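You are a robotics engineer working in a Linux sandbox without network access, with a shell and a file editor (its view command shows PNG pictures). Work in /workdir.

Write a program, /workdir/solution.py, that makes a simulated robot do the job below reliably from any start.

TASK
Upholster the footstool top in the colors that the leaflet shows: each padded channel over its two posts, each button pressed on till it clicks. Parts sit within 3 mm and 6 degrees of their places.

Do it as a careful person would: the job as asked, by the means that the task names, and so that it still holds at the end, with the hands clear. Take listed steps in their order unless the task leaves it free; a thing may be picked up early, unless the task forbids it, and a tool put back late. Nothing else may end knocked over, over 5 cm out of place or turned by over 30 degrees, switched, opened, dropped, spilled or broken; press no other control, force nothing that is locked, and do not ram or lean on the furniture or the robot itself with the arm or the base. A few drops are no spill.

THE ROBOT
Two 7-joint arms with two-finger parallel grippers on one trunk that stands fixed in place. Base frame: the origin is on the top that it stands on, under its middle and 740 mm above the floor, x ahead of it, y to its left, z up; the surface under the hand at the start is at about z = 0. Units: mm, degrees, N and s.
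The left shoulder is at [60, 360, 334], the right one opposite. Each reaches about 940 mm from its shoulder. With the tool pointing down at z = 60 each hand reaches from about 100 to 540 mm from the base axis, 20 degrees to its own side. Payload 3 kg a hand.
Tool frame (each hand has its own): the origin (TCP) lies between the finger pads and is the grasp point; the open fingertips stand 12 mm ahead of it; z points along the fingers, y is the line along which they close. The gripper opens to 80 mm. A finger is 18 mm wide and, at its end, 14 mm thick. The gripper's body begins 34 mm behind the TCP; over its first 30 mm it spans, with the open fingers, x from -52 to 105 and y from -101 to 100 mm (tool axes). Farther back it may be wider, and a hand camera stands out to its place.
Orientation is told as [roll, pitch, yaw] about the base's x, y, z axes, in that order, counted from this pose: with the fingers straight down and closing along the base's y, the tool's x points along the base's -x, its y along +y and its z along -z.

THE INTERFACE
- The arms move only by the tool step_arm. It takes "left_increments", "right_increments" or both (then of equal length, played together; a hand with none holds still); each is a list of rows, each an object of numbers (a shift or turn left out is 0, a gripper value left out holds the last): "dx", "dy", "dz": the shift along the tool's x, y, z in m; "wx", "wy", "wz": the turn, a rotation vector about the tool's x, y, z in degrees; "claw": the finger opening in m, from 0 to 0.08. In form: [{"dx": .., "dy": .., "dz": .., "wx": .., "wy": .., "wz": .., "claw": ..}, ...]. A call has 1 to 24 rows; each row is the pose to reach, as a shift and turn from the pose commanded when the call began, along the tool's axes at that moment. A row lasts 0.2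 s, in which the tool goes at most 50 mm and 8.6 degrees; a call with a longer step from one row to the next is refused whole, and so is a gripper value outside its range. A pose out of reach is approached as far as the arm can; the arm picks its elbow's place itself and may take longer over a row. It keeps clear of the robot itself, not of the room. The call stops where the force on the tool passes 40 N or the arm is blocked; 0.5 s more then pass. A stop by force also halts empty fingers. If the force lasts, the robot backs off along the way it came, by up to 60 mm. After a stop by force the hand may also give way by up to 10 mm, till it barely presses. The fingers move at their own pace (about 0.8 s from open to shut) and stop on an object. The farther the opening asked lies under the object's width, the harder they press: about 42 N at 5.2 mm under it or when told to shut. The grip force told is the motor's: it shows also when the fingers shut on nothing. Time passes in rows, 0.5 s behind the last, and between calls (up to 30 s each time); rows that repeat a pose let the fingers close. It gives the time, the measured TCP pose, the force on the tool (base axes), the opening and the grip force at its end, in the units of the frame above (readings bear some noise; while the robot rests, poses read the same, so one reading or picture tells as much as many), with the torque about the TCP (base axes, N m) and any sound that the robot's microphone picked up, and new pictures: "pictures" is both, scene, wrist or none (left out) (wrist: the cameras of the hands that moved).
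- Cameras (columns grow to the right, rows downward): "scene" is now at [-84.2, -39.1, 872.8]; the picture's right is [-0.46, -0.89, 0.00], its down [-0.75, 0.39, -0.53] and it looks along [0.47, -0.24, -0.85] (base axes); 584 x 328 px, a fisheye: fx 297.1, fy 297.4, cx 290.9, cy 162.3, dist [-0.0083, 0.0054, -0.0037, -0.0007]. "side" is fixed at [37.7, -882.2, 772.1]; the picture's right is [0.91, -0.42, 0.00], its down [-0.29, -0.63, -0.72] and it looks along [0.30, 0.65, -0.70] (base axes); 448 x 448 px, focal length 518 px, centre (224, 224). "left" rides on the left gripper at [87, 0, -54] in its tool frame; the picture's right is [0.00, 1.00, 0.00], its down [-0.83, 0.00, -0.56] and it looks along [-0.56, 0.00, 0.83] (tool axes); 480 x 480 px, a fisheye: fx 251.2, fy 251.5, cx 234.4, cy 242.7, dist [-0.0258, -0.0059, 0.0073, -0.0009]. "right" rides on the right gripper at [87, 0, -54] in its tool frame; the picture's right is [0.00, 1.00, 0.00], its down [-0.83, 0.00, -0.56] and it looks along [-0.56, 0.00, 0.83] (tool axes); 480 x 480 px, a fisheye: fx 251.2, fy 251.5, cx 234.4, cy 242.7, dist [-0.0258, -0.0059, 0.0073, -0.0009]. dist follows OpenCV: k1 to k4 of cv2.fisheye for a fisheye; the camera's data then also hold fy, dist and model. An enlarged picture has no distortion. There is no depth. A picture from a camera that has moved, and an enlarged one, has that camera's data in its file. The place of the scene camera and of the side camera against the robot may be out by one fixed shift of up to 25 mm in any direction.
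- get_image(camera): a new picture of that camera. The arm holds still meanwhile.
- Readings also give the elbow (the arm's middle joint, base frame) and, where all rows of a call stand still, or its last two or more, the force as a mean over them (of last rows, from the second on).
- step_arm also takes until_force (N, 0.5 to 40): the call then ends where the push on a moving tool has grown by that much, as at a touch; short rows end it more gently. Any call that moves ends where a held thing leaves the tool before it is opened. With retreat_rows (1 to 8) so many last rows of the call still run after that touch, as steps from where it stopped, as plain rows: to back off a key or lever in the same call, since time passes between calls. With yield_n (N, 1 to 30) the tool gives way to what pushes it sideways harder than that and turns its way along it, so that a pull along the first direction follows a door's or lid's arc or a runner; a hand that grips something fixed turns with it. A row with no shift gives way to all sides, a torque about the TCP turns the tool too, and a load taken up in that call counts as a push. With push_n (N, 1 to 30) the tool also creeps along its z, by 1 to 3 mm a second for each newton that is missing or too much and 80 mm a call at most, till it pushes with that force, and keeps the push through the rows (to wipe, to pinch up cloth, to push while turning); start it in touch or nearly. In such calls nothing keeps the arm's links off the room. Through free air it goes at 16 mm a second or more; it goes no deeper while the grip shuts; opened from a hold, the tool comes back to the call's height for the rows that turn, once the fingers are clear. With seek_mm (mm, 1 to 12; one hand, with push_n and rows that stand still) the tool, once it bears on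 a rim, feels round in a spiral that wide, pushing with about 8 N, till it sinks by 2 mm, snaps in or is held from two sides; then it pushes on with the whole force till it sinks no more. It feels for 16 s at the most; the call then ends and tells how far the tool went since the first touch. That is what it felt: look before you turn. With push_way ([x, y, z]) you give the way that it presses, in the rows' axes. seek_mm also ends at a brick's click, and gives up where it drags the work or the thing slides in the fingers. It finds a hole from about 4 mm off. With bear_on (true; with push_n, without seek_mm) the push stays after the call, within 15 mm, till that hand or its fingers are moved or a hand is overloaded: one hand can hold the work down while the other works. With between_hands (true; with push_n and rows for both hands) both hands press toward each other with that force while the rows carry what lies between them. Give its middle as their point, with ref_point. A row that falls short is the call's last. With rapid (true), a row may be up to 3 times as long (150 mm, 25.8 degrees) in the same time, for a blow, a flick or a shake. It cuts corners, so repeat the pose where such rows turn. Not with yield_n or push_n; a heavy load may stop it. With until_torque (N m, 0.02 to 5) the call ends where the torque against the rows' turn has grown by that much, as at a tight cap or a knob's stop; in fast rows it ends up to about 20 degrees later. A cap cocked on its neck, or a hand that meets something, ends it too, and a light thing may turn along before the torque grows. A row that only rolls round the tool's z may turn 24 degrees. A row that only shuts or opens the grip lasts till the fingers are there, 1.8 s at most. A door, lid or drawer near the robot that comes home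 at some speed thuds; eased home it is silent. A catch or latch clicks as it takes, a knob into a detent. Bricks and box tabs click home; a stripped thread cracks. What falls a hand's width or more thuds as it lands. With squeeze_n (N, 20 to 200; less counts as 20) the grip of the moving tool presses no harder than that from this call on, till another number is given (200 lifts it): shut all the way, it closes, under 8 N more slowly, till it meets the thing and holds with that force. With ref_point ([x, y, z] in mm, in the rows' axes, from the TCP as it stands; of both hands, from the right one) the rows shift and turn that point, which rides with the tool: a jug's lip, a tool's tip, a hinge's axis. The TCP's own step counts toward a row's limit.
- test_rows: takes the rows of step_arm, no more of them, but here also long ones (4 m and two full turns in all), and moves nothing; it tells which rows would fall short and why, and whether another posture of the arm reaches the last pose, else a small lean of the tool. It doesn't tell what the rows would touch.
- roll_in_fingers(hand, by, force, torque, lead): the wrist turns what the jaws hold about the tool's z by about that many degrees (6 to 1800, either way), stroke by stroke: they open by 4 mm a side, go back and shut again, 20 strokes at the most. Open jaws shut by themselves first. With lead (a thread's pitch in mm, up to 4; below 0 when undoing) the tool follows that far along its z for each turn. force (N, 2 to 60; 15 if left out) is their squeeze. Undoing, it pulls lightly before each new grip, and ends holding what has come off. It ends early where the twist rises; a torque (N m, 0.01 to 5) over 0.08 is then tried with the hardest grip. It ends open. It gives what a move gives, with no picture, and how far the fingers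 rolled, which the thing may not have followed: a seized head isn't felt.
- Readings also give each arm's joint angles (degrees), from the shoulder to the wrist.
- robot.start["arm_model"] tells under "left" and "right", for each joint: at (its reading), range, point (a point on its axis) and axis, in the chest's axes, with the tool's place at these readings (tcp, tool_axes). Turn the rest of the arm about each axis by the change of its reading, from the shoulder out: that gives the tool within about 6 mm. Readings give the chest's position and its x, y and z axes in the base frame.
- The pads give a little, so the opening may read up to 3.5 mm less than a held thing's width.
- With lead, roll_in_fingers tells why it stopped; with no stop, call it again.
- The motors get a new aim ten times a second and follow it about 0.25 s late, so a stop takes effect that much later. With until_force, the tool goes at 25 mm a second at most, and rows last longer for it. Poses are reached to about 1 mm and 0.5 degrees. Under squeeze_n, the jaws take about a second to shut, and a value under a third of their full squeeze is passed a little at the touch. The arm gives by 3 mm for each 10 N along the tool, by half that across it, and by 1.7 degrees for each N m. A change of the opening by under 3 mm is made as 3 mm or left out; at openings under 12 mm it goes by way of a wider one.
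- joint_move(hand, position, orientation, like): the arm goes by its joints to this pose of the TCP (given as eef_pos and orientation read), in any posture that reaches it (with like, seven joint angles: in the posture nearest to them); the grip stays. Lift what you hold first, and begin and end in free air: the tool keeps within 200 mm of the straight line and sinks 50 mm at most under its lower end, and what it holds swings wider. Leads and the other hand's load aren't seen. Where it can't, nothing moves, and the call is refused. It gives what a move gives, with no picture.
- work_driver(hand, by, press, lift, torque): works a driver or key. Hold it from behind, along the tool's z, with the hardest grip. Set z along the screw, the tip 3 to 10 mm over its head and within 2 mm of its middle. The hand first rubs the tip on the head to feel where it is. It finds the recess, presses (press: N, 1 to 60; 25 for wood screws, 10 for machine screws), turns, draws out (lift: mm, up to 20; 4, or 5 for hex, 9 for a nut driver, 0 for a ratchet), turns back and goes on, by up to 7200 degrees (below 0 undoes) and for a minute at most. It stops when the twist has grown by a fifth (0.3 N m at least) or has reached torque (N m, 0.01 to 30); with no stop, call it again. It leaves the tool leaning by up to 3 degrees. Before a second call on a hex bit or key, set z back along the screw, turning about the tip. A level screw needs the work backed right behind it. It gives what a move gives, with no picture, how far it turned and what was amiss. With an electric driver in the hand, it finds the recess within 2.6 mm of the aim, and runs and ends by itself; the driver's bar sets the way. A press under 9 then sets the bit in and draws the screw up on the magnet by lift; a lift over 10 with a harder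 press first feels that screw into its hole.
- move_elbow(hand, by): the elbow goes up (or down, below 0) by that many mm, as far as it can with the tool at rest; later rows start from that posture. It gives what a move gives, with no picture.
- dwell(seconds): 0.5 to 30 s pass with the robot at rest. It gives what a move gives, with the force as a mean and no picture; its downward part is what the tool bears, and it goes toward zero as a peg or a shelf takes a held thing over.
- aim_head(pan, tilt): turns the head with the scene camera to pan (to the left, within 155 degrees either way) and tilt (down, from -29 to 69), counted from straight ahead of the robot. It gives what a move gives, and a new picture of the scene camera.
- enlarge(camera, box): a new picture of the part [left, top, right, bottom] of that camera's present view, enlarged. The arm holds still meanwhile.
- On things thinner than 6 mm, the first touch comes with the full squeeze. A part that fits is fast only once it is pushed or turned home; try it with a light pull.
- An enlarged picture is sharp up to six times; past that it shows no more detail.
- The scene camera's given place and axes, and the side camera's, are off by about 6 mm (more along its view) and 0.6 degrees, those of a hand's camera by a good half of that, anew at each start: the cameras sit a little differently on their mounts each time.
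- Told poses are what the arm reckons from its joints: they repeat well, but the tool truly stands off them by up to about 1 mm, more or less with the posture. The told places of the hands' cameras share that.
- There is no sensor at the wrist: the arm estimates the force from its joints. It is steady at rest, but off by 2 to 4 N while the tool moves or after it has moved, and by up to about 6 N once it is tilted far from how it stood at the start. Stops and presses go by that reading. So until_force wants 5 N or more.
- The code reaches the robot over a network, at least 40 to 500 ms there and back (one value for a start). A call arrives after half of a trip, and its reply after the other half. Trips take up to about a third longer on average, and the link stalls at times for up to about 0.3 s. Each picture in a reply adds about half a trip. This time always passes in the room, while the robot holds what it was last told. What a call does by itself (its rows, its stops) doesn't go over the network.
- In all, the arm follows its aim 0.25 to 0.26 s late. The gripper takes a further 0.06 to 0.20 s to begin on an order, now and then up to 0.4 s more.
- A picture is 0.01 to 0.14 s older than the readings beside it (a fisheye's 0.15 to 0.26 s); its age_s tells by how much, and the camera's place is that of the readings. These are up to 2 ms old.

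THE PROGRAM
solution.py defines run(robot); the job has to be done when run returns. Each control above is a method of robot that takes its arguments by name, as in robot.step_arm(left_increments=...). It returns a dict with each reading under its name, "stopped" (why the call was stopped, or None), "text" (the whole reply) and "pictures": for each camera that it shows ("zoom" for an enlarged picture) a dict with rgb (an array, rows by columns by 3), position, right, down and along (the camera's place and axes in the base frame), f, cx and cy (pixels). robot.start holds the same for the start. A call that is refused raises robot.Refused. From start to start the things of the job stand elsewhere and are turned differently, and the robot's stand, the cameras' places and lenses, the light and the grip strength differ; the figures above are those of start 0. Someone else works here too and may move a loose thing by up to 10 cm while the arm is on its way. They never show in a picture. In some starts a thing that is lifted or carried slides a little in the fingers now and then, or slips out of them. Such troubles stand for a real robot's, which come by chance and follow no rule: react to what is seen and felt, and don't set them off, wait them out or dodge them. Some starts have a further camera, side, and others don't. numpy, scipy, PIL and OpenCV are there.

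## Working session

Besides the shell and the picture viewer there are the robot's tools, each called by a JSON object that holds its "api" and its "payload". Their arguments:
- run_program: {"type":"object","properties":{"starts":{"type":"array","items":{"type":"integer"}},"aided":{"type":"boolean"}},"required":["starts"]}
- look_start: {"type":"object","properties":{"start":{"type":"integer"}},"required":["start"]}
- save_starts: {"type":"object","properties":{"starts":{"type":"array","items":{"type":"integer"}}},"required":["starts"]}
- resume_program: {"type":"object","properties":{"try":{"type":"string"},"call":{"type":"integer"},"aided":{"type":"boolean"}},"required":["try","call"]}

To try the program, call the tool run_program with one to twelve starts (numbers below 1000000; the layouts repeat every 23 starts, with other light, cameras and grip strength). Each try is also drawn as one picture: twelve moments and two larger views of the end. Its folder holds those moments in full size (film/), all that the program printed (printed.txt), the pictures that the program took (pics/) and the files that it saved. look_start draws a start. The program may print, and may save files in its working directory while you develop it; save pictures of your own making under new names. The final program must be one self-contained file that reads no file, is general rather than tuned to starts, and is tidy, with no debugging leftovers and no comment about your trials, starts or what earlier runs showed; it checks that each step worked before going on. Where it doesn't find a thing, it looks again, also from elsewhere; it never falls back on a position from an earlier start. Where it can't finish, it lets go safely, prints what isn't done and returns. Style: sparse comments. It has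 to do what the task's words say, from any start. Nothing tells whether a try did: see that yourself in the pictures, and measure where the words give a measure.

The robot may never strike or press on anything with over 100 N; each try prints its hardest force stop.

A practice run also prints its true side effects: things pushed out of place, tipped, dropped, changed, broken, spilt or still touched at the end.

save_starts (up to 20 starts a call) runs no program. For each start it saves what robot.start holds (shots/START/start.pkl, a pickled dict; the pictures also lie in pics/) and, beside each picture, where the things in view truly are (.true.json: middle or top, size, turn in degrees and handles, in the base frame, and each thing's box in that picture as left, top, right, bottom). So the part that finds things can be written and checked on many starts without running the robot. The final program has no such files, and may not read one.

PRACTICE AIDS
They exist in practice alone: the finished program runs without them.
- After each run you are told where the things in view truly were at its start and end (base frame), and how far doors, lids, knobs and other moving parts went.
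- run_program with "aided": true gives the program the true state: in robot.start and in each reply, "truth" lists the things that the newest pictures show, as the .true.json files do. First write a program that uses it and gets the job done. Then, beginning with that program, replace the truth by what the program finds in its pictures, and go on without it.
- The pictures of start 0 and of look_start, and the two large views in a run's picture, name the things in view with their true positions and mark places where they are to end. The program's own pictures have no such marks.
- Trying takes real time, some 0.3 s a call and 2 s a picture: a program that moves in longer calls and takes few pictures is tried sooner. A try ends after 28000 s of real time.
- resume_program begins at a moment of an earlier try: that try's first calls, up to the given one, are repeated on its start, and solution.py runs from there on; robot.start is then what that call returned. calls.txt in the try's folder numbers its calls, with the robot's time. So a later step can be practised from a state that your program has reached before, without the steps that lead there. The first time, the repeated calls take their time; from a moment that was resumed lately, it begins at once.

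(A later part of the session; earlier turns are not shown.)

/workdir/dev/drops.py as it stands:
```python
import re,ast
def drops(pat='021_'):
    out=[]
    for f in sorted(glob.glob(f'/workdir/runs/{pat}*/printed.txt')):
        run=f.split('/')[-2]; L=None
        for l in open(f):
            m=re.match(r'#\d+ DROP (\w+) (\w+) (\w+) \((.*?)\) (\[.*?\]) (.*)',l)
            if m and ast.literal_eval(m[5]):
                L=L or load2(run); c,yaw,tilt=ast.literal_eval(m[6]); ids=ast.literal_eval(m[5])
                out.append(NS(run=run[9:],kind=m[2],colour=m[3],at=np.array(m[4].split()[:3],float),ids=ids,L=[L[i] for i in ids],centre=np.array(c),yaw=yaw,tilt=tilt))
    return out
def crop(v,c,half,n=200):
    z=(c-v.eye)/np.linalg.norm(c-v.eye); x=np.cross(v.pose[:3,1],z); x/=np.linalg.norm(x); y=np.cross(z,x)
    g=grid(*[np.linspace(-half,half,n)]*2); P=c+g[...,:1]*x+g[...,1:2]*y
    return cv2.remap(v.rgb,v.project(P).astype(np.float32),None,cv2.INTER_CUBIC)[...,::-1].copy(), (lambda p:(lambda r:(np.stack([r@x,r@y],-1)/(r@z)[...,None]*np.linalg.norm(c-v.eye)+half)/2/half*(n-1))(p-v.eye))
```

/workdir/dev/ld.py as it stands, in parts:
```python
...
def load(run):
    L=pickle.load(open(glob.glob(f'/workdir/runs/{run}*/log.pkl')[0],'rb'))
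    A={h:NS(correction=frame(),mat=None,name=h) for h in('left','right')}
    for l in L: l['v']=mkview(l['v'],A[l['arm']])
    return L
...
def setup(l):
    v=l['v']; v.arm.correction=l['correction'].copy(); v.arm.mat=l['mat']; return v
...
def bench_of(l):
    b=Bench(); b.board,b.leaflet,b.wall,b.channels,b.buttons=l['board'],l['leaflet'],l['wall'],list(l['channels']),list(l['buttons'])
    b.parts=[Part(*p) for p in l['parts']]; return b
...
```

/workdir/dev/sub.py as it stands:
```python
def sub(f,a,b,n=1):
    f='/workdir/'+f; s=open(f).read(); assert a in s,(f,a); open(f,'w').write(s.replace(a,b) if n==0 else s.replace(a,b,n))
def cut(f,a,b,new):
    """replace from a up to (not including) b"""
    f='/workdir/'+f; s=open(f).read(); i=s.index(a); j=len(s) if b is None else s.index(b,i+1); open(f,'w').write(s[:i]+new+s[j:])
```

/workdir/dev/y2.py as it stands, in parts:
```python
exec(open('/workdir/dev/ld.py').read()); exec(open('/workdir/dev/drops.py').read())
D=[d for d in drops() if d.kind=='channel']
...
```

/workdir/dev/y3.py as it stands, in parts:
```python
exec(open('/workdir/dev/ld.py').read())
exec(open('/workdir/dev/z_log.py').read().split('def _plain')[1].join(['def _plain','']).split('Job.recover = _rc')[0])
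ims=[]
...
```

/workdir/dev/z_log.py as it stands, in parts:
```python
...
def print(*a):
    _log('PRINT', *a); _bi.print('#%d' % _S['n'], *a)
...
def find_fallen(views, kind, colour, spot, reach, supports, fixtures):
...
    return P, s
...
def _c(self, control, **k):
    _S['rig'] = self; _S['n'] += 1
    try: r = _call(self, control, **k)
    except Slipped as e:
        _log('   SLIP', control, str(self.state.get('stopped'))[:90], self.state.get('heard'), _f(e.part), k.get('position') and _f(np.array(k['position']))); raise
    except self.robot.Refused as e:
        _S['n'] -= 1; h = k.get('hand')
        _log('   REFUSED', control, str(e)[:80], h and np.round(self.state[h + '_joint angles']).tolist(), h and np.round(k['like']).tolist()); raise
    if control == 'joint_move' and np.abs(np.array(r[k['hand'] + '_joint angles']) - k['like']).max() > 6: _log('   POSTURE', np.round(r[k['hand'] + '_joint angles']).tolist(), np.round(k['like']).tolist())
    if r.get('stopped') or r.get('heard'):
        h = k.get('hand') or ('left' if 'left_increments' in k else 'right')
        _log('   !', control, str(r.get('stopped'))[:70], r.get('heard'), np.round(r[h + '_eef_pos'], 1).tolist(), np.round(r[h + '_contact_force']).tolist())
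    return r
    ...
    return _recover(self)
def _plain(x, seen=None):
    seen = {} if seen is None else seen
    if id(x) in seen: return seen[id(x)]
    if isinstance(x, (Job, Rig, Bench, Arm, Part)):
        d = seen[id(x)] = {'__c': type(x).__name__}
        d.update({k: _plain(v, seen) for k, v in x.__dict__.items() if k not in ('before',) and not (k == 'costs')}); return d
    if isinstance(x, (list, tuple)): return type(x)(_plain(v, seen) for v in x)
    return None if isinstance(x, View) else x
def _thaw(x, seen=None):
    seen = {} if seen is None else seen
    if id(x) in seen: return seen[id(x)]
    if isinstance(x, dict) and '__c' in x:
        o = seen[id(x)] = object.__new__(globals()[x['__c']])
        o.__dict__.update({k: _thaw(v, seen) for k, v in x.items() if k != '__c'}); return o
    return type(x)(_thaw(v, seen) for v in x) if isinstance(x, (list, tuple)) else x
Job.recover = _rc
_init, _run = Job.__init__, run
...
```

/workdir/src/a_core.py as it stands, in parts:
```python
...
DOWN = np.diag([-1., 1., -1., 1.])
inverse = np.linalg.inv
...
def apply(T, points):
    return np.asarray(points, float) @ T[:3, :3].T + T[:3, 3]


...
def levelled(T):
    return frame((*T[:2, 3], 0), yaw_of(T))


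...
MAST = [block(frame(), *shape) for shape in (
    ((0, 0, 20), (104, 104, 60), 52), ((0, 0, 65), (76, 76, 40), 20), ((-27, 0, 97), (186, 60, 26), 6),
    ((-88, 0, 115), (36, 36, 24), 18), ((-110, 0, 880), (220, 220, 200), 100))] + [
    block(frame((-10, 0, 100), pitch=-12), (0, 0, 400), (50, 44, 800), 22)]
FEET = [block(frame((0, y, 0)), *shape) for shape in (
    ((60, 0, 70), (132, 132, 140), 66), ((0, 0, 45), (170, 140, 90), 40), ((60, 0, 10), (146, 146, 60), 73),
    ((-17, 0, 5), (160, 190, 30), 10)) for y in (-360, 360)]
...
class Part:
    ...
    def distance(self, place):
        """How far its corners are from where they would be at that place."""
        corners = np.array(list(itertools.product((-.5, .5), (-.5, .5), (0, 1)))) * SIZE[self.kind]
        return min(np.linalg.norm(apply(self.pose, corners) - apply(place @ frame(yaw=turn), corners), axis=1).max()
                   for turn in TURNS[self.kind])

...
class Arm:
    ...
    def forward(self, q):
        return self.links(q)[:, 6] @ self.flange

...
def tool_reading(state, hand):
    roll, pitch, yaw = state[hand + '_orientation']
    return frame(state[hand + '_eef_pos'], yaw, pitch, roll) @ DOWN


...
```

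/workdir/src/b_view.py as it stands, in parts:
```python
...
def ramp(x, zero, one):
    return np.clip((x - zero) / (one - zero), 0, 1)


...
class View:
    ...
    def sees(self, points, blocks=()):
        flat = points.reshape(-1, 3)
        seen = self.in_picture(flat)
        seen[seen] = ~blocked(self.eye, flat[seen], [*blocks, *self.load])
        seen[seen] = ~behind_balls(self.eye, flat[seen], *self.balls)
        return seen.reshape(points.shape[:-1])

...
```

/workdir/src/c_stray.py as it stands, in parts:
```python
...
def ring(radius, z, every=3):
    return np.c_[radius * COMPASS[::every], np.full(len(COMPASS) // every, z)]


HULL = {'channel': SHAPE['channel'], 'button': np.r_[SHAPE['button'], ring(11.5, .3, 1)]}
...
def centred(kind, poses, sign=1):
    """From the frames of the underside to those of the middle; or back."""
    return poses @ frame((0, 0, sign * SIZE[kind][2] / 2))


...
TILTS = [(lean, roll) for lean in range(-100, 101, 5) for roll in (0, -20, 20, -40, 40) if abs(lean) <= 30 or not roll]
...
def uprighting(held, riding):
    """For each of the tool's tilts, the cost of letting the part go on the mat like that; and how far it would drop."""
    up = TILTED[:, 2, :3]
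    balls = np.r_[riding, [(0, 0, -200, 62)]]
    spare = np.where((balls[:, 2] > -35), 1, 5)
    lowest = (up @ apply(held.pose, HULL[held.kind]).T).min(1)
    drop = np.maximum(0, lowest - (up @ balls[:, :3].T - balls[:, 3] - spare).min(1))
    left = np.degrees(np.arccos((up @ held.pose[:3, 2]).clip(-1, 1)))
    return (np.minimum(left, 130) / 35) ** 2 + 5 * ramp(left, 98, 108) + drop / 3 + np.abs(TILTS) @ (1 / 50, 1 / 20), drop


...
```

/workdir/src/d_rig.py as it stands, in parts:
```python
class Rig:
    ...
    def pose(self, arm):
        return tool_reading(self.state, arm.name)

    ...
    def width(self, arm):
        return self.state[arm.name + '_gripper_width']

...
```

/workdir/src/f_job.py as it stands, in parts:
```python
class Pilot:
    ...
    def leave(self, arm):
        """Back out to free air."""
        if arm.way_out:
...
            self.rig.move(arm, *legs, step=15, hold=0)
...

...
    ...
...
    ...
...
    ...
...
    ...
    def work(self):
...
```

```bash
            legs, arm.way_out = arm.way_out, arm.way_out[-1:]
            self.rig.move(arm, *legs, step=15, hold=0)
            arm.way_out = []

    def go(self, arm, q):
        self.leave(arm)
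        if np.abs(self.rig.angles(arm) - q).max() < .02:
            return
        for _ in range(4):
            route = self.space(arm).route(self.rig.angles(arm), q)
            if route and all(self.rig.follow(arm, node) for node in route):
                return
        raise NoRoute(f'the {arm.name} arm finds no clear route')

    def travel(self, arm, q, spot):
        """To the posture, for work at the spot; the other arm makes room first."""
        rig, other = self.rig, self.rig.other(arm)
        self.leave(arm)
        wait = parking(other, spot, rig.angles(other))
        if np.abs(rig.angles(other) - wait).max() > .1:
            if self.space(other).free(wait[None]) < 0 or apart(rig.pose(arm), frame(other.points[0])) < 330:
                self.go(arm, PARKED[0])
            self.go(other, wait)
        self.go(arm, q)
        rig.call('dwell', seconds=.5)

    def enter(self, arm, way):
        try:
            self.travel(arm, way.q, way.spot)
            if not self.rig.reaches(arm, way.near, way.goal):
                raise NoRoute(f'the {arm.name} arm would fall short')
        except NoRoute:
            self.barred.append((arm, way.goal))
            raise

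    def reach_any(self, options, spot):
        """Goes to the first (arm, posture) that has a route; gives that arm, or None."""
        for arm, q in options[:3]:
            with suppress(NoRoute):
                self.travel(arm, q, spot)
                return arm

    def visit(self, arm, poses):
        """Goes to one of the poses in free air, if it can."""
        postures = self.space(arm, poses[0][:3, 3]).postures(poses, self.rig.angles(arm), 12)[0]
        return self.reach_any([(arm, q) for q in postures], poses[0][:3, 3])


class Observer(Pilot):
    """Finds things with the cameras on the hands."""
    OVERVIEWS = ((260, -40, 410), 22), ((300, 120, 410), -25), ((300, -200, 410), 20), ((380, 0, 410), 70)
    AROUND = np.r_[[(0, 0, 0)], ring(230, 0, 4)]

    def __init__(self, robot):
        super().__init__(robot)
        self.design, self.missed = None, []

    def look(self, arm):
        view = self.rig.view(arm)
        self.bench.note(view)
        return view

    def get_bearings(self):
        rig, bench, views = self.rig, self.bench, []
        for arm in self.arms:
            pose = rig.pose(arm)
            rig.move(arm, shifted(pose, (0, 0, max(0, 410 - pose[2, 3]))), step=35, opening=80)
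        views += [rig.view(arm) for arm in self.arms]
        for arm, (position, yaw) in itertools.product(self.arms, self.OVERVIEWS):
            if self.visit(arm, [tool(position, yaw, -5)]):
                views.append(rig.view(arm))
                leaflet, fit = find_leaflet(views[-1:])
                board, match = find_board(views[-1:])
                if fit > .75 and match > .6:
                    bench.leaflet, bench.board, bench.wall = leaflet, board, find_wall(views, leaflet)[0]
                    break
        else:
            raise Trouble('the leaflet and the board are not both in sight')
        for arm in self.arms:
            views += self.calibrate(arm)
        views += self.read_leaflet()
        facing = [v for v in views if apply(inverse(face_of(bench.leaflet)), v.eye)[2] > 100]
        bench.leaflet = find_leaflet(facing, bench.leaflet)[0]
        bench.wall = find_wall(views, bench.leaflet)[0]
        for view in views:
            bench.note(view)

    def view_over(self, arm, height, turns, shift=0):
        """Takes a view from over the board, with the hand turned away from all earlier turns; or None."""
        yaws = [yaw for yaw in range(0, 360, 20) if all(abs((yaw - used + 180) % 360 - 180) > 35 for used in turns)]
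        poses = [tool((*self.bench.board[:2, 3], height), yaw) @ frame((shift, 0, 0)) for yaw in yaws]
        if poses and self.visit(arm, poses):
            turns.append(yaw_of(self.rig.pose(arm)))
            return self.rig.view(arm)

    def calibrate(self, arm):
        """Finds how the hand's camera sits, from views of the posts at several heights and turns."""
        bench, views = self.bench, []
        for lift in (0, 25, 50):
            turns = []
            views += [view for height, shift in ((260, 0), (135, -60), (135, 20), (90, 0), (135, -40), (190, -30))
                      if (view := self.view_over(arm, height + lift, turns, shift))]
            if len(views) < 4:
                continue
            board = find_board(views, (), find_board(views[-1:], (), bench.board, 120)[0], 10)[0]
            for reach in (12, 4):
                tips = [tip for view in views for tip in find_tips(view, board, bench.open_posts(), reach)[0]]
                board, errors = fit_board(tips, board, 5, arm) if len(tips) >= 15 else (board, [9])
            if np.percentile(errors, 80) < 1.3:
                bench.board = board
                return views
            arm.correction, views = frame(), []
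        raise Trouble(f'the {arm.name} camera does not make out the posts')

    def refind_board(self):
        bench, turns = self.bench, []
        for height, arm in itertools.product((230, 300, 170), self.arms):
            view = self.view_over(arm, height, turns)
            if view:
                known = bench.board
                for guess in (known, find_board([view], bench.fitted(), known, 130)[0]):
                    bench.board = guess
                    if bench.track([view], 12, 3) and bench.track([view], 4, 1):
                        bench.board_moved = False
                        return bench.note(view)
                bench.board = known
        raise Trouble('the board is not in sight')

    def read_leaflet(self):
        """Reads the colours from close by; gives the views."""
        bench, views = self.bench, []
        for x, y, z in ((100, -110, 240), (0, -120, 280), (140, -160, 300), (60, -200, 330), (150, -90, 220)):
            poses = [bench.leaflet @ tool((x, y, z), 90 + turn, -15) for turn in (0, -20, 20)]
            arm = next((arm for arm in self.arms[::-1] if self.visit(arm, poses)), None)
            if arm:
                views.append(self.rig.view(arm))
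                self.design = read_design(views[-1], find_leaflet(views[-1:], bench.leaflet)[0])
                if self.design:
                    return views
        raise Trouble('the leaflet cannot be read')

    def vantage(self, spot, poses, worth):
        """Goes to that of the tool poses whose view is worth most; gives the arm, or None."""
        rig, options = self.rig, []
        for arm in self.arms:
            space, now = self.space(arm, spot), rig.angles(arm)
            q, index = space.postures(poses[space.hand(poses, TRANSIT).min(-1) > 2], now, 3)
            for q in q[np.sort(np.unique(index, return_index=True)[1])][:40]:
                effort = 3 + is_parked(now) + space.effort(q[None], now)[0]
                options.append((worth(rig.preview(arm, q)) / effort, arm, q))
        options.sort(key=lambda option: -option[0])
        return self.reach_any([(arm, q) for value, arm, q in options if value > 0], spot)

    def scout(self):
        """Takes the look that promises most."""
        bench = self.bench
        for _ in range(4):
            worth = bench.wanted()
            cells, worth = bench.CELLS[worth > worth.max() / 100], worth[worth > worth.max() / 100]
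            spots = cells[rng.choice(len(cells), 30, p=worth / worth.sum())]
            spot = max(spots, key=lambda spot: worth[np.linalg.norm(cells - spot, axis=1) < 200].sum())
            poses = np.array([tool(spot + (*rng.normal(0, 130, 2), rng.uniform(180, 330)), rng.uniform(0, 360),
                                   rng.normal(0, 10)) for _ in range(150)])
            arm = self.vantage(spot, poses, lambda view: worth[bench.well_seen(view, cells)].sum())
            bench.unseen[np.linalg.norm(bench.CELLS - spot, axis=1) < 150] *= .6
            if arm:
                return self.look(arm)
        raise Trouble('there is nowhere to look from')

    def locate(self, kind, colour):
        """The known parts of that sort, the surest first; looks around until there is one."""
        for looks in range(14):
            parts = sorted((p for p in self.bench.parts if (p.kind, p.colour) == (kind, colour)), key=lambda p: -p.score)
            if parts and parts[0].score > .3 - .03 * looks:
                return [p for p in parts if p.score > parts[0].score / 4]
            self.scout()
        self.bench.upset(Part(kind, colour, self.bench.board))
        raise Trouble(f'no {colour} {kind} is in sight')

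    def survey(self, spot, distance):
        """Up to three views of the spot from different sides and about that distance."""
        views, solids = [], self.bench.solids()
        around = spot + ring(distance / 4, 0) * (1, 1, 0) if distance > 200 else spot[None]

        def worth(view):
            ray = view.eye - spot
            new = min([np.linalg.norm(unit(ray) - unit(v.eye - spot)) for v in views] + [.8])
            shown = view.sees(around + (0, 0, 8), solids[:len(MAST + FEET) + 6] if distance > 200 else solids).mean()
            return view.faces(spot) * shown * (new - .15) * min(1, distance / np.linalg.norm(ray)) ** 2

        for _ in range(3):
            poses = []
            for side, steep, far in rng.uniform((0, 48, .95), (360, 70, 1.4), (160, 3)):
                pose = tool((0, 0, 0), side + 180 + rng.normal(0, 25), rng.normal(0, 12))
                eye = spot + apply(frame(yaw=side, pitch=-steep), (far * distance, 0, 0))
                poses.append(shifted(pose, eye - apply(pose, self.arms[0].mount[:3, 3])))
            arm = self.vantage(spot, np.array(poses), worth)
            if not arm:
                break
            views.append(self.rig.view(arm))
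        return views

    def examine(self, part):
        """Finds how a stray part lies, looking further afield if need be; tells whether it was found."""
        bench, kind, passed = self.bench, part.kind, []

        def find(views, spot, reach):
            if len(views) < 2:
                return None, 0
            supports, fixtures = bench.work() + bench.loose(), MAST + FEET + bench.fixtures() + passed
            return find_fallen(views, kind, part.colour, spot, reach, supports, fixtures)

        for spot in (*part.pose[:2, 3], 25) + self.AROUND:
            views = self.survey(spot, 250) if distances(bench.fixtures(), spot).min() > 0 else []
            for _ in range(3):
                pose, score = find(views, spot, 160)
                if score < .27:
                    break
                middle = centred(kind, pose)[:3, 3]
                close = self.survey(middle, 140 if kind == 'button' else 190)
                exact, score = find((close + views)[:max(3, len(close))], middle, 24 if kind == 'button' else 40)
                if score > .4 - .02 * len(passed):
                    part.pose, part.score = exact, 1.
                    for view in views[-1:] + close[-1:]:
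                        bench.note(view)
                    return True
                passed.append(Part(kind, part.colour, pose).block())
            if bench.accounted(kind, part.colour):
                break
        return False

    def sight(self, arm, part, reach):
        """Looks at the part from close by and corrects its pose."""
        bench, planned, view = self.bench, part.pose, self.look(arm)
        for guess in (planned, part.pose) if part in bench.parts else ():
            if part.kind == 'channel':
                pose = find_channel(view, guess, part.colour, reach, [(reach, reach, 4, reach / 2, .1)])
            else:
                pose = find_button(view, guess, part.colour, grid(*[np.arange(-reach, reach, .4)] * 2).reshape(-1, 3))
            if pose is not None:
                turn = (yaw_of(pose) - yaw_of(planned) + 90) % 180 - 90 if part.kind == 'channel' else 0
                part.pose, part.score = frame((*pose[:2, 3], 0), yaw_of(planned) + turn), 2.5
                if abs(pose[2, 3]) < 2.2:
                    return
                bench.upset(part)
                raise Trouble(f'the {part} does not lie as it should')
        bench.lose(part)
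        if any(apart(planned, pose) < 15 for pose in self.missed):
            bench.upset(part)
        self.missed.append(planned)
        raise Trouble(f'the {part} is not where it was')

    def check_load(self, arm, view):
        """Measures how the part sits in the fingers."""
        held, hand = arm.held, self.rig.pose(arm)
        pose = hand @ held.pose
        if held.kind == 'channel':
            pose = find_channel(view, pose, held.colour, 8, [(.3, 5, .2, .3, .1), (.3, 5, 3, .3, 4)])
        else:
            shifts = grid(np.arange(-1, 1.1, .25), np.arange(-7, 7, .15)).reshape(-1, 3) @ pose[:3, :3].T
            pose = find_button(view, pose, held.colour, shifts, hand[:3, 1])
        if pose is None:
            raise Trouble(f'the {held} has shifted in the fingers')
        held.pose = inverse(hand) @ pose


class Handler(Observer):
    """Takes parts up and puts them down."""

    def __init__(self, robot):
        super().__init__(robot)
        self.costs = {}

    def placing(self, arm, grip, seat):
        """The cost of bringing a part to its seat in that grip; None if it can't be done."""
        pose, load = self.bench.board @ seat, grip.load()
        key = arm.name, grip, tuple(np.round(pose[:2, 3] / 5)), len(self.barred)
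        if key not in self.costs:
            way = self.way(arm, tool_goals(pose, load), load, grip.opening, placing=True)
            self.costs[key] = way and way.cost
        return self.costs[key]

    def takers(self, kind, seat):
        """For each arm that gets a part to the seat: the least cost, the arm and the grip; the cheapest first."""
        found = []
        for arm in self.arms:
            best = 50, arm, None
            for grip in GRIPS[kind]:
                if grip.places and not grip.side and 2 * grip.penalty + .3 < min([best[0]] + [f[0] + 3 for f in found]):
                    cost = self.placing(arm, grip, seat)
                    if cost and cost + 2 * grip.penalty < best[0]:
                        best = cost + 2 * grip.penalty, arm, grip
            found.append(best)
        return sorted((f for f in found if f[2]), key=lambda f: f[0])

    def plan(self, part, seat, detour):
        """The cheapest way to take the part, and whether it can go straight on to its seat from that grip."""
        best, limit = None, 50
        for grip, arm in itertools.product(GRIPS[part.kind], self.arms):
            if grip.penalty + .3 > limit:
                break
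            base, load = grip.penalty + .25 * is_parked(self.rig.angles(arm)), grip.load(swept=False)
            way = self.way(arm, tool_goals(part.pose, load), load, grip.opening, limit - base, taking=part)
            if way:
                onward = grip.places and self.placing(arm, replace(grip, side=0), seat)
                direct = bool(onward) and onward + grip.penalty < detour
                cost = base + way.cost + 1.5 + (onward + grip.penalty - detour if direct else 0)
                if cost < limit:
                    best, limit = (arm, grip, way, direct), cost
        return best

    def approach(self, arm, way, opening):
        self.leave(arm)
        if abs(self.rig.width(arm) - opening) > 1.5:
            self.rig.jaws(arm, opening)
        self.enter(arm, way)

    def grasp(self, arm, part, way, widths, short):
        """From the gate down to the part; shuts the fingers on it."""
        rig, opening = self.rig, self.rig.width(arm)
        arm.way_out = [way.near, way.gate]
        rig.move(arm, way.near, way.goal, step=5, until_force=9)
        if np.linalg.norm((rig.pose(arm) - way.goal)[:3, 3]) > short:
            self.barred.append((arm, way.goal))
            raise Trouble(f'the hand does not get down to the {part}')
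        rig.jaws(arm, 0)
        if not widths[0] < rig.width(arm) < widths[1]:
            rig.jaws(arm, opening)
            raise Trouble(f'the grip on the {part} is wrong')

    def pick(self, arm, part, grip, way):
        rig, planned = self.rig, part.pose
        self.approach(arm, way, grip.opening)
        for reach in (14, 6):
            self.sight(arm, part, reach)
            near, goal = (part.pose @ inverse(planned) @ T for T in (way.near, way.goal))
            slack = self.space(arm, taking=part).hand(np.array([near, goal]), CLOSE).min()
            if slack < -1 or apart(goal, way.goal) > 25:
                raise Trouble(f'the {part} calls for another approach')
            arm.way_out = [way.gate]
            if reach > 6:
                rig.move(arm, near, step=12, hold=2)
        self.grasp(arm, part, replace(way, near=near, goal=goal), SIZE[part.kind][0] + np.array([-4.3, 1.7]), 2.5)
        self.bench.take(part)
        in_hand = inverse(rig.pose(arm)) @ part.pose
        arm.held = grip.load(part.colour)
        arm.held.pose[[0, 2], 3] = in_hand[[0, 2], 3]
        self.check_load(arm, rig.view(arm))
        self.leave(arm)

    def plan_rescue(self, part):
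        """The arm, the way and the opening for taking a stray part so that it can be set down more upright."""
        goals, drawbacks, widths = holds(part)
        loads = [Part(part.kind, part.colour, inverse(goal) @ part.pose) for goal in goals]
        riding = self.arms[0].riding(OPENING[part.kind])
        drawbacks, options = drawbacks + [uprighting(load, riding)[0].min() for load in loads], []
        for arm, opening in itertools.product(self.arms, (76, 66, 48) if part.kind == 'channel' else (40, 33)):
            costs = drawbacks + ramp(opening - widths, 14, 6) + .25 * is_parked(self.rig.angles(arm))
            tight = self.space(arm, part.pose[:3, 3], opening, taking=part).squeeze(goals)
            options += [(costs[k] + tight[k], costs[k], k, arm, opening)
                        for k in np.flatnonzero(np.isfinite(tight) & (opening - widths > 6))]
        best, limit, tried = None, 60, set()
        for least, cost, k, arm, opening in sorted(options, key=lambda option: option[0]):
            key = arm.name, *np.round(goals[k][:3, :3].ravel(), 2), *np.round(goals[k][:2, 3] / 20)
            if least + .3 < limit and key not in tried and len(tried) < (60 if best else 400):
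                tried.add(key)
                way = self.way(arm, goals[k:k + 1], loads[k], opening, limit - cost, 45, taking=part)
                if way:
                    best, limit = (arm, way, opening), cost + way.cost
        return best

    def rescue(self, part):
        """Takes a stray part up and lays it on the mat, as nearly upright as one move gets it."""
        rig, bench = self.rig, self.bench
        plan = self.plan_rescue(part)
        if not plan:
            bench.upset(part)
            raise Trouble(f'no hand gets at the {part}')
        arm, way, opening = plan
        self.approach(arm, way, opening)
        bench.upset(part)
        self.grasp(arm, part, way, (26, 62) if part.kind == 'channel' else (21, 29), 3.5)
        bench.strays.remove(part)
        part.pose, arm.held = inverse(rig.pose(arm)) @ part.pose, part
        part.pose[1, 3] -= centred(part.kind, part.pose)[1, 3]
        rig.move(arm, way.near, step=6, hold=0, until_force=22)
        if np.linalg.norm((rig.pose(arm) - way.near)[:3, 3]) > 8:
            self.barred.append((arm, way.goal))
            bench.upset(self.release(arm))
            raise Trouble(f'the {part} is caught')
        bench.upset(self.set_down(arm))

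    def release(self, arm):
        part = self.rig.unhand(arm)
        self.rig.jaws(arm, self.rig.width(arm) + 9)
        return part

    def landing(self, arm, takers):
        """The best way to lay the held part on the mat, and its pose there; with takers, for one of them."""
        held, opening = arm.held, self.rig.width(arm) + 9
        spots = self.bench.free_spots(held.kind, self.rig.pose(arm)[:3, 3])
        best, limit = None, 50
        for extra, tipped in [(0, frame())] if takers else releases(held, arm.riding(opening)):
            for rank, spot in enumerate(spots):
                cost = extra + rank / 6
                if cost + 1 > limit:
                    break
                way = self.way(arm, tool_goals(spot, held, tipped), held, opening, limit - cost, 25 if takers else 45)
                if way and takers:
                    cost += min((least - takers[0][0] + onward.cost for least, taker, grip in takers if (
                        onward := self.way(taker, tool_goals(spot, grip.load()), grip.load(), grip.opening))), default=99)
                if way and cost + way.cost < limit:
                    best, limit = (way, spot), cost + way.cost
        return best

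    def set_down(self, arm, takers=()):
        """Lays the held part on the mat, and gives it."""
        rig = self.rig
        for _ in range(4):
            landing = self.landing(arm, takers)
            if not landing:
                self.scout()
                continue
            way, spot = landing
            self.enter(arm, way)
            self.look(arm)
            if distances(self.bench.work() + self.bench.loose(), replace(arm.held, pose=spot).balls()[:, :3]).min() > 22:
                arm.way_out = [way.near, way.gate]
                above = way.near if takers else shifted(way.goal, (0, 0, 20))
                rig.move(arm, way.near, above, step=12, hold=0)
                rig.move(arm, shifted(way.goal, (0, 0, -1)), step=3, until_force=7)
                part = self.release(arm)
                part.pose = levelled(part.pose) if takers else spot
                return part
        raise Trouble(f'there is no room to lay the {arm.held} down')

    def fetch(self, kind, colour, seat):
        """Takes such a part in a grip that suits the seat; gives the arm."""
        for _ in range(3):
            parts, takers = self.locate(kind, colour), self.takers(kind, seat)
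            if not takers:
                self.barred.clear()
                raise Trouble(f'no hand gets the {colour} {kind} to its place')
            part, plan = next(((p, plan) for p in parts if (plan := self.plan(p, seat, takers[0][0] + 1.5))), (None, None))
            if not plan:
                self.scout()
                raise Trouble(f'no hand gets at the {colour} {kind}')
            arm, grip, way, direct = plan
            self.pick(arm, part, grip, way)
            if direct:
                return arm
            self.bench.parts.append(self.set_down(arm, takers))
        raise Trouble(f'no grip on the {colour} {kind} suits its place')

    def line_up(self, arm, seat, height):
        """Brings the held part over the seat, by sight; gives the tool's pose for the seat."""
        rig, bench, views = self.rig, self.bench, []
        for _ in range(5):
            views.append(rig.view(arm))
            self.check_load(arm, views[-1])
            bench.board_moved = not bench.track(views[-2:])
            if bench.board_moved and len(views) > 1:
                raise Trouble('the posts are not where they were')
            aim = bench.board @ seat @ inverse(arm.held.pose)
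            hover = shifted(aim, (0, 0, height - seat[2, 3]))
            if np.linalg.norm((hover - rig.pose(arm))[:3, 3]) < 2.5 and not bench.board_moved:
                return aim
            if self.space(arm, placing=True).hand(np.array([hover, aim]), CLOSE).min() < -2:
                raise Trouble('the board calls for another approach')
            arm.way_out = [shifted(aim, (0, 0, 70))]
            rig.move(arm, hover, step=12, hold=2)
        raise Trouble(f'the {arm.held} does not settle over its place')

    def lower(self, arm, aim, enough):
        """Lowers the held part till it bears on something; tells whether its underside got down to that height."""
        rig, last = self.rig, np.inf
        for force in (7, 9, 12, 15):
            now = rig.pose(arm)
            start = shifted(aim, (0, 0, now[2, 3] - aim[2, 3])) if force == 7 else now
            rig.move(arm, start, shifted(start, (0, 0, aim[2, 3] - 1 - start[2, 3])), step=3, until_force=force)
            height = (rig.pose(arm) @ arm.held.pose)[2, 3]
            if height < enough or height > last - .4:
                break
            last = height
        return height < enough

    def thread(self, arm, seat):
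        """Lowers the held part onto its posts and lets go; gives it."""
        rig, bench, held = self.rig, self.bench, arm.held
        way = self.way(arm, tool_goals(bench.board @ seat, held), held, OPENING[held.kind], placing=True)
        if not way:
            raise Trouble(f'the {held} cannot be brought to its place in this grip')
        self.enter(arm, way)
        seat = seat @ frame(yaw=yaw_of(inverse(bench.board) @ way.goal @ held.pose))
        height, threaded = (TIP_Z + 8, 38) if held.kind == 'channel' else (TIP_Z + 24, 46.5)
        for miss in (0, 2, -2, 4, -4):
            aim = self.line_up(arm, seat, height)
            aim = shifted(aim, miss * (aim @ held.pose)[:3, 1])
            arm.way_out = [shifted(aim, (0, 0, 70))]
            rig.move(arm, shifted(aim, (0, 0, TIP_Z + 6 - seat[2, 3])), step=8, hold=0)
            if self.lower(arm, aim, threaded):
                return self.release(arm)
            rig.move(arm, shifted(aim, (0, 0, height - seat[2, 3])), step=10, hold=2)
        raise Trouble(f'the {held} does not go on')

    def press(self, arm, top, force):
        """Presses on the point with shut fingers; gives the height at which they stopped."""
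        rig = self.rig
        lowest = np.array([(x, 0, FINGERTIP) for x in (-9, 9)])
        goal = rig.pose(arm)
        goal[:3, 3] = top - (0, 0, apply(goal, lowest)[:, 2].min() - goal[2, 3])
        rig.move(arm, shifted(rig.pose(arm), (0, 0, goal[2, 3] + 10 - rig.pose(arm)[2, 3])), step=10, hold=0)
        if rig.width(arm) > 3:
            rig.jaws(arm, 0)
        arm.way_out = [shifted(goal, (0, 0, 50))]
        rig.move(arm, shifted(goal, (0, 0, 6)), step=10, hold=0)
        rig.move(arm, shifted(goal, (0, 0, -4 - force / 3)), step=1.5, hold=0, until_force=force)
        return apply(rig.pose(arm), lowest)[:, 2].min()


class Job(Handler):
    def lay_channel(self, slot):
        bench, colour = self.bench, self.design['channel'][slot]
        seat = bench.seat('channel', slot)
        arm = self.fetch('channel', colour, seat)
        part = self.thread(arm, seat)
        bench.channels[slot] = colour
        self.leave(arm)
        view = self.look(arm)
        bench.board_moved = not bench.track([view])
        if find_tips(view, levelled(bench.board), {2 * slot: True, 2 * slot + 1: True}, 5)[1]:
            bench.channels[slot] = None
            bench.upset(part)
            raise Trouble(f'the posts do not show in the {part}')

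    def fit_button(self, post):
        bench, colour = self.bench, self.design['button'][post]
        seat = bench.seat('button', post)
        arm = self.fetch('button', colour, seat)
        clicks = self.rig.clicks
        part = self.thread(arm, seat)
        for force in (7, 12, 20, 30):
            self.press(arm, apply(bench.board @ seat, (0, 0, SIZE['button'][2])), force)
            if self.rig.clicks > clicks:
                bench.buttons[post] = colour
                return self.leave(arm)
        bench.upset(part)
        raise Trouble(f'the {part} does not click')

    def settle(self, part):
        """A stray part is no longer one if it lies upright on the mat or is home on its posts."""
        bench = self.bench
        fitted = bench.channels if part.kind == 'channel' else bench.buttons
        home = part.kind == 'channel' or self.rig.clicks > sum(map(bool, fitted))
        for number, colour in enumerate(self.design[part.kind]):
            if home and colour == part.colour and part.distance(bench.board @ bench.seat(part.kind, number)) < 6:
                fitted[number] = colour
                return bench.strays.remove(part)
        if part.distance(levelled(part.pose)) < 5.5:
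            part.pose, part.score = levelled(part.pose), 2.
            bench.strays.remove(part)
            bench.parts.append(part)

    def let_go(self):
        for arm in self.arms:
            self.leave(arm)
            if arm.held:
                self.bench.upset(self.set_down(arm))

    def recover(self):
        """Empties the hands, and gets every stray part upright onto the mat."""
        bench = self.bench
        self.costs = {}
        self.let_go()
        while bench.strays:
            part = min(bench.strays, key=lambda p: p.score)
            if part.score and part.rescues >= 8:
                raise Trouble(f'the {part} cannot be set upright')
            if part.score:
                part.rescues += 1
                self.rescue(part)
            elif self.examine(part):
                self.settle(part)
            else:
                bench.strays.remove(part)
                bench.suspect(part.pose[:3, 3])
        if bench.board_moved:
            self.refind_board()

    def persist(self, step, tries):
        for _ in range(tries):
            try:
                return step()
            except Slipped as slip:
                print(slip)
                self.bench.upset(slip.part)
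            except Trouble as trouble:
                print(trouble)

    def fit(self, kind, number):
        self.recover()
        if kind == 'channel' and not self.bench.channels[number]:
            self.lay_channel(number)
        if kind == 'button' and not self.bench.buttons[number]:
            self.fit_button(number)

    def undone(self):
        return [(kind, number) for kind, fitted in (('channel', self.bench.channels), ('button', self.bench.buttons))
                for number, colour in enumerate(fitted) if not colour]

    def withdraw(self):
        self.let_go()
        for arm in self.arms:
            self.go(arm, PARKED[0])

    def work(self):
        self.persist(self.get_bearings, 3)
        for tries in (6, 6) if self.design else ():
            for kind, number in self.undone():
                if kind == 'channel' or all(self.bench.channels):
                    self.persist(lambda: self.fit(kind, number), tries)
        self.persist(self.withdraw, 4)


def run(robot):
    job = Job(robot)
    job.work()
    undone = [f'{kind} {number + 1}' for kind, number in job.undone()]
    print('Not done: ' + ', '.join(undone) if undone else 'The footstool top is upholstered.')
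E
python3 - <<'E'
exec(open('/workdir/dev/sub.py').read())
sub('src/a_core.py','import math\n','import math\nfrom contextlib import suppress\n')
sub('src/a_core.py','class Slipped','''class NoRoute(Trouble):
    pass


class Slipped''')
sub('src/a_space.py','''    goal: np.ndarray
''','''    goal: np.ndarray
    spot: np.ndarray = None
''')
sub('src/c_find.py','''    design = named([(x, 0, 0) for x in SLOTS]), named(POSTS)''','''    design = {'channel': named([(x, 0, 0) for x in SLOTS]), 'button': named(POSTS)}''')
sub('src/c_find.py','all(design) and','all(design.values()) and')
sub('dev/z_log.py',"_f(e.spot)","_f(e.part)")
sub('dev/z_log.py',"'inspect', 'flip', 'nudge', 'survey'","'rescue', 'nudge', 'survey'")
sub('dev/z_log.py',"_wrap(Job, 'release'","""_wrap(Job, 'examine', lambda s, a, r: _f(r) + _f(a[0]) + ' up%.2f ' % a[0].pose[2, 2] + _near(s, a[0]))
_wrap(Job, 'plan_rescue', lambda s, a, r: _f(r), True)
def _near(s, p):
    c = centred(p.kind, p.pose)[:3, 3]; ts = [t for t in s.rig.state.get('truth') or [] if p.kind in t['name']]
    t = min(ts, key=lambda t: np.linalg.norm(t['centre'] - c)) if ts else None
    return 'err %s true tilt %s' % (_f(c - t['centre']), t['tilt']) if t else ''
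_ff = find_fallen
def find_fallen(views, kind, colour, spot, reach, supports, fixtures):
    P, s = _ff(views, kind, colour, spot, reach, supports, fixtures)
    _log('find_fallen', _f(views), kind, colour, _f(spot), reach, '->', P is not None and _f(centred(kind, P)) + ' up%.2f' % P[2, 2], _f(s))
    _L[views[0].n].setdefault('finds', []).append(dict(ids=[v.n for v in views], kind=kind, colour=colour, spot=spot, reach=reach, supports=supports, fixtures=fixtures, pose=P, score=s))
    return P, s
_wrap(Job, 'release'""")
sub('dev/z_log.py',"def _f(x):\n","def _f(x):\n    if isinstance(x, np.ndarray) and x.ndim > 2: return '...'\n")
sub('dev/z_log.py',"    return None if isinstance(x, View) else x","    return None if isinstance(x, View) else x")
sub('dev/z_log.py',"if k not in ('costs', 'before')","if k not in ('before',) and not (k == 'costs')")
sub('dev/z_log.py',"        if self.design: Job.get_bearings","        self.costs = {}\n        if self.design: Job.get_bearings")
E
./build.sh
```

```text
2238 solution.py
```

```bash
cd /workdir && export OMP_NUM_THREADS=1 OPENBLAS_NUM_THREADS=1; python3 - <<'E'
exec(open('/workdir/dev/sub.py').read())
sub('src/f_job.py','''                part.pose = levelled(part.pose) if takers else spot
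''','''                part.pose = levelled(part.pose) if takers else spot
                self.leave(arm)
''')
sub('src/c_stray.py',"return (np.minimum(left, 130) / 35) ** 2 + 5 * ramp(left, 98, 108) + drop / 3 + np.abs(TILTS) @ (1 / 50, 1 / 20), drop",
"""left = np.minimum(left, 130)
    return left / 30 + (left / 40) ** 2 + 5 * ramp(left, 98, 108) + drop / 3 + np.abs(TILTS) @ (1 / 50, 1 / 20), drop""")
sub('src/f_job.py','''    def survey(self, spot, distance):
        """Up to three views of the spot from different sides and about that distance."""
        views, solids = [], self.bench.solids()
        around = spot + ring(distance / 4, 0) * (1, 1, 0) if distance > 200 else spot[None]
''','''    def survey(self, spot, radius, distance):
        """Up to three views of the ground within that radius of the spot, from different sides."""
        views, solids = [], self.bench.solids()
''')
sub('src/f_job.py',"view.sees(around + (0, 0, 8), solids[:len(MAST + FEET) + 6] if distance > 200 else solids).mean()","view.sees(spot + ring(radius, 8), solids).mean()")
sub('src/f_job.py',"(*part.pose[:2, 3], 25) + self.AROUND","(*part.pose[:2, 3], 42) + self.AROUND")
sub('src/f_job.py',"self.survey(spot, 250)","self.survey(spot, 100, 250)")
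sub('src/f_job.py',"self.survey(middle, 140 if kind == 'button' else 190)","self.survey(middle, *((12, 140) if kind == 'button' else (70, 190)))")
sub('src/f_job.py',"for tries in (6, 6) if","for tries in (6, 6, 6) if")
E
cat > dev/off.py <<'E'
exec(open('/workdir/dev/ld.py').read()); exec(open('/workdir/dev/drops.py').read())
exec('def _plain'+open('/workdir/dev/z_log.py').read().split('def _plain')[1].split('Job.recover = _rc')[0])
def job_at(run,call=None):
    S=pickle.load(open(glob.glob(f'/workdir/runs/{run}*/snaps.pkl')[0],'rb')); k=max(k for k in S if call is None or k<=call)
    j=_thaw(pickle.loads(S[k])); j.costs={}; j.__dict__.setdefault('missed',[]); j.bench.__dict__.setdefault('strays',[])
    for a in j.arms: a.picture['rgb']=np.zeros((480,480,3),np.uint8)
    return j
def put(j,arm,q,width=None):
    T=arm.forward(q[None])[0]; s=j.rig.state
    s[arm.name+'_joint angles']=np.degrees(q).tolist(); s[arm.name+'_eef_pos']=T[:3,3].tolist(); s[arm.name+'_orientation']=Rotation.from_matrix((T@DOWN)[:3,:3]).as_euler('xyz',degrees=True).tolist()
    if width: s[arm.name+'_gripper_width']=width
def tilts(T):
    return 'lean%d roll%d'%(np.degrees(np.arctan2(T[2,0],-T[2,2])),np.degrees(np.arcsin(T[2,1])))
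def try_rescue(j,part):
    j.bench.strays=[part]; t=time.time(); plan=j.plan_rescue(part); t=time.time()-t
    if not plan: return 'NO PLAN %.1fs'%t
    arm,way,opening=plan; c=centred(part.kind,part.pose)
    s='%s open%d way%.1f %s tcp-mid %s %.1fs'%(arm.name,opening,way.cost,tilts(way.goal),(way.goal[:3,3]-c[:3,3]).round().tolist(),t)
    j.bench.strays=[]; arm.held=Part(part.kind,'x',inverse(way.goal)@part.pose); put(j,arm,way.q,np.ptp(apply(arm.held.pose,HULL[part.kind])[:,1]))
    t=time.time(); L=j.landing(arm,()); t=time.time()-t; held,arm.held=arm.held,None
    if not L: return s+' NO LANDING %.1fs'%t
    P=L[0].goal@held.pose
    return s+' | land way%.1f %s left%d drop%.0f at %s %.1fs'%(L[0].cost,tilts(L[0].goal),np.degrees(np.arccos(min(1,P[2,2]))),apply(P,HULL[part.kind])[:,2].min(),L[1][:2,3].round().tolist(),t)
E
cat > dev/y4.py <<'E'
exec(open('/workdir/dev/off.py').read())
for n,d in enumerate(drops()):
    if len(d.L)<2 or d.kind!=sys.argv[1]: continue
    j=job_at('021_start'+d.run,d.L[0]['call']); b=j.bench; l=bench_of(d.L[0]); b.channels,b.parts=l.channels,l.parts
    P,s=find_fallen([setup(l) for l in d.L],d.kind,d.colour,d.centre,25,b.work(),MAST+FEET)
    if P is None: continue
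    print(n,d.kind,d.centre.tolist(),'tilt%d'%np.degrees(np.arccos(P[2,2])),try_rescue(j,Part(d.kind,d.colour,P)),flush=True)
print(__import__('resource').getrusage(0).ru_maxrss//1000,'MB')
E
(python3 dev/y4.py channel > v/o1.txt 2>&1 &  python3 dev/y4.py button > v/o2.txt 2>&1; wait); cat v/o1.txt v/o2.txt
```

```text
0 channel [166.0, -187.0, 58.0] tilt41 left open76 way2.0 lean15 roll-34 tcp-mid [-51.0, 39.0, 7.0] 1.9s | land way0.3 lean9 roll0 left8 drop0 at [300.0, -420.0] 0.2s
6 channel [172.0, -181.0, 51.0] tilt146 left open76 way2.2 lean-25 roll11 tcp-mid [-19.0, 16.0, 4.0] 1.5s | land way1.0 lean89 roll0 left66 drop0 at [360.0, -420.0] 0.6s
7 channel [290.0, -450.0, 16.0] tilt3 right open76 way1.3 lean0 roll0 tcp-mid [-0.0, -0.0, 2.0] 1.3s | land way1.0 lean0 roll0 left3 drop0 at [330.0, -420.0] 0.1s
8 channel [280.0, -215.0, 52.0] tilt34 right open76 way2.6 lean0 roll-11 tcp-mid [-0.0, -0.0, 2.0] 1.8s | land way0.8 lean5 roll0 left23 drop0 at [360.0, -390.0] 0.4s
9 channel [407.0, -200.0, 28.0] tilt33 right open76 way0.9 lean0 roll23 tcp-mid [1.0, -1.0, 2.0] 1.1s | land way1.1 lean0 roll0 left9 drop0 at [330.0, -390.0] 0.1s
16 channel [247.0, 63.0, 16.0] tilt176 right open76 way0.7 lean-24 roll0 tcp-mid [49.0, 41.0, 5.0] 1.0s | land way0.3 lean100 roll0 left55 drop-0 at [330.0, -360.0] 0.3s
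24 channel [405.0, -115.0, 63.0] tilt6 right open76 way0.6 lean5 roll0 tcp-mid [0.0, -0.0, 2.0] 1.0s | land way1.0 lean0 roll0 left4 drop-0 at [300.0, -330.0] 0.1s
356 MB
1 button [168.0, 30.0, 13.0] tilt90 left open40 way0.8 lean0 roll0 tcp-mid [0.0, 0.0, 4.0] 0.3s | land way1.1 lean45 roll0 left45 drop-0 at [330.0, -360.0] 0.6s
2 button [237.0, -60.0, 55.0] tilt0 right open40 way1.0 lean0 roll0 tcp-mid [0.0, 0.0, 8.0] 0.8s | land way1.0 lean0 roll0 left0 drop0 at [330.0, -360.0] 0.1s
3 button [157.0, -164.0, 87.0] tilt90 left open40 way0.3 lean-11 roll0 tcp-mid [0.0, 0.0, 6.0] 0.3s | land way1.2 lean45 roll0 left33 drop0 at [330.0, -360.0] 0.4s
4 button [373.0, -189.0, 7.0] tilt176 right open40 way1.5 lean-29 roll0 tcp-mid [4.0, -0.0, 11.0] 0.6s | land way1.8 lean55 roll0 left98 drop1 at [390.0, -240.0] 0.2s
5 button [166.0, -15.0, 7.0] tilt0 right open40 way0.9 lean0 roll0 tcp-mid [0.0, 0.0, 8.0] 0.7s | land way0.7 lean0 roll0 left0 drop0 at [360.0, -270.0] 0.1s
10 button [178.0, 42.0, 7.0] tilt0 right open40 way0.2 lean0 roll0 tcp-mid [0.0, 0.0, 8.0] 0.7s | land way0.0 lean0 roll0 left0 drop-0 at [180.0, 90.0] 0.1s
11 button [384.0, -145.0, 21.0] tilt179 left open40 way1.6 lean-29 roll0 tcp-mid [3.0, -3.0, 11.0] 0.7s | land way2.3 lean55 roll0 left95 drop1 at [360.0, -360.0] 0.3s
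13 button [222.0, 87.0, 7.0] tilt103 right open40 way1.1 lean0 roll0 tcp-mid [0.0, 0.0, 8.0] 0.3s | land way1.0 lean50 roll0 left53 drop0 at [360.0, -360.0] 0.5s
14 button [247.0, -54.0, 54.0] tilt30 right open40 way0.3 lean0 roll0 tcp-mid [0.0, 0.0, 8.0] 0.8s | land way0.1 lean29 roll0 left1 drop0 at [360.0, -360.0] 0.1s
15 button [-189.0, -111.0, 7.0] tilt179 right open40 way1.5 lean-29 roll0 tcp-mid [-3.0, 3.0, 11.0] 1.0s | land way1.8 lean55 roll0 left96 drop1 at [-270.0, -90.0] 0.2s
17 button [123.0, -95.0, 7.0] tilt179 left open40 way1.3 lean-22 roll0 tcp-mid [-2.0, -3.0, 10.0] 0.9s | land way2.4 lean59 roll0 left97 drop7 at [330.0, -360.0] 0.5s
18 button [354.0, -223.0, 21.0] tilt163 left open40 way1.1 lean-29 roll0 tcp-mid [0.0, 0.0, 11.0] 0.7s | land way1.2 lean44 roll0 left91 drop-0 at [330.0, -360.0] 0.5s
19 button [133.0, -157.0, 7.0] tilt0 left open40 way0.1 lean0 roll0 tcp-mid [0.0, 0.0, 8.0] 0.7s | land way0.1 lean0 roll0 left0 drop0 at [420.0, -300.0] 0.1s
20 button [544.0, -276.0, 7.0] tilt0 right open40 way0.2 lean0 roll0 tcp-mid [0.0, 0.0, 8.0] 0.7s | land way0.0 lean0 roll0 left0 drop-0 at [450.0, -270.0] 0.1s
21 button [299.0, -23.0, 56.0] tilt90 right open40 way0.2 lean-11 roll0 tcp-mid [0.0, 0.0, 6.0] 0.4s | land way0.7 lean45 roll0 left33 drop0 at [450.0, -270.0] 0.2s
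22 button [302.0, -85.0, 53.0] tilt0 right open40 way0.4 lean0 roll0 tcp-mid [0.0, 0.0, 10.0] 0.7s | land way0.1 lean0 roll0 left0 drop0 at [450.0, -270.0] 0.1s
23 button [246.0, 257.0, 7.0] tilt179 right open40 way1.3 lean-29 roll0 tcp-mid [-1.0, -4.0, 11.0] 0.7s | land way1.8 lean55 roll0 left96 drop1 at [210.0, 90.0] 0.4s
25 button [193.0, 35.0, 7.0] tilt177 right open40 way1.5 lean-29 roll0 tcp-mid [-2.0, 4.0, 11.0] 1.1s | land way1.8 lean55 roll0 left94 drop1 at [330.0, -330.0] 0.4s
26 button [164.0, -184.0, 13.0] tilt101 left open40 way0.8 lean25 roll0 tcp-mid [0.0, 0.0, 7.0] 0.4s | land way0.8 lean-24 roll0 left51 drop0 at [330.0, -330.0] 0.3s
27 button [347.0, -303.0, 7.0] tilt0 left open40 way0.6 lean0 roll0 tcp-mid [0.0, 0.0, 8.0] 1.3s | land way0.0 lean0 roll0 left0 drop0 at [390.0, -300.0] 0.1s
28 button [-149.0, 120.0, 7.0] tilt171 right open40 way1.9 lean50 roll0 tcp-mid [4.0, 1.0, 10.0] 0.9s | land way1.6 lean-29 roll0 left91 drop-0 at [210.0, 30.0] 0.2s
29 button [258.0, -269.0, 13.0] tilt100 left open40 way1.1 lean25 roll0 tcp-mid [0.0, 0.0, 7.0] 0.3s | land way0.8 lean-24 roll0 left51 drop-0 at [330.0, -330.0] 0.3s
30 button [212.0, 5.0, 13.0] tilt175 right open40 way1.4 lean-29 roll0 tcp-mid [0.0, 0.0, 11.0] 1.1s | land way1.7 lean50 roll0 left97 drop0 at [210.0, 30.0] 0.2s
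411 MB
```

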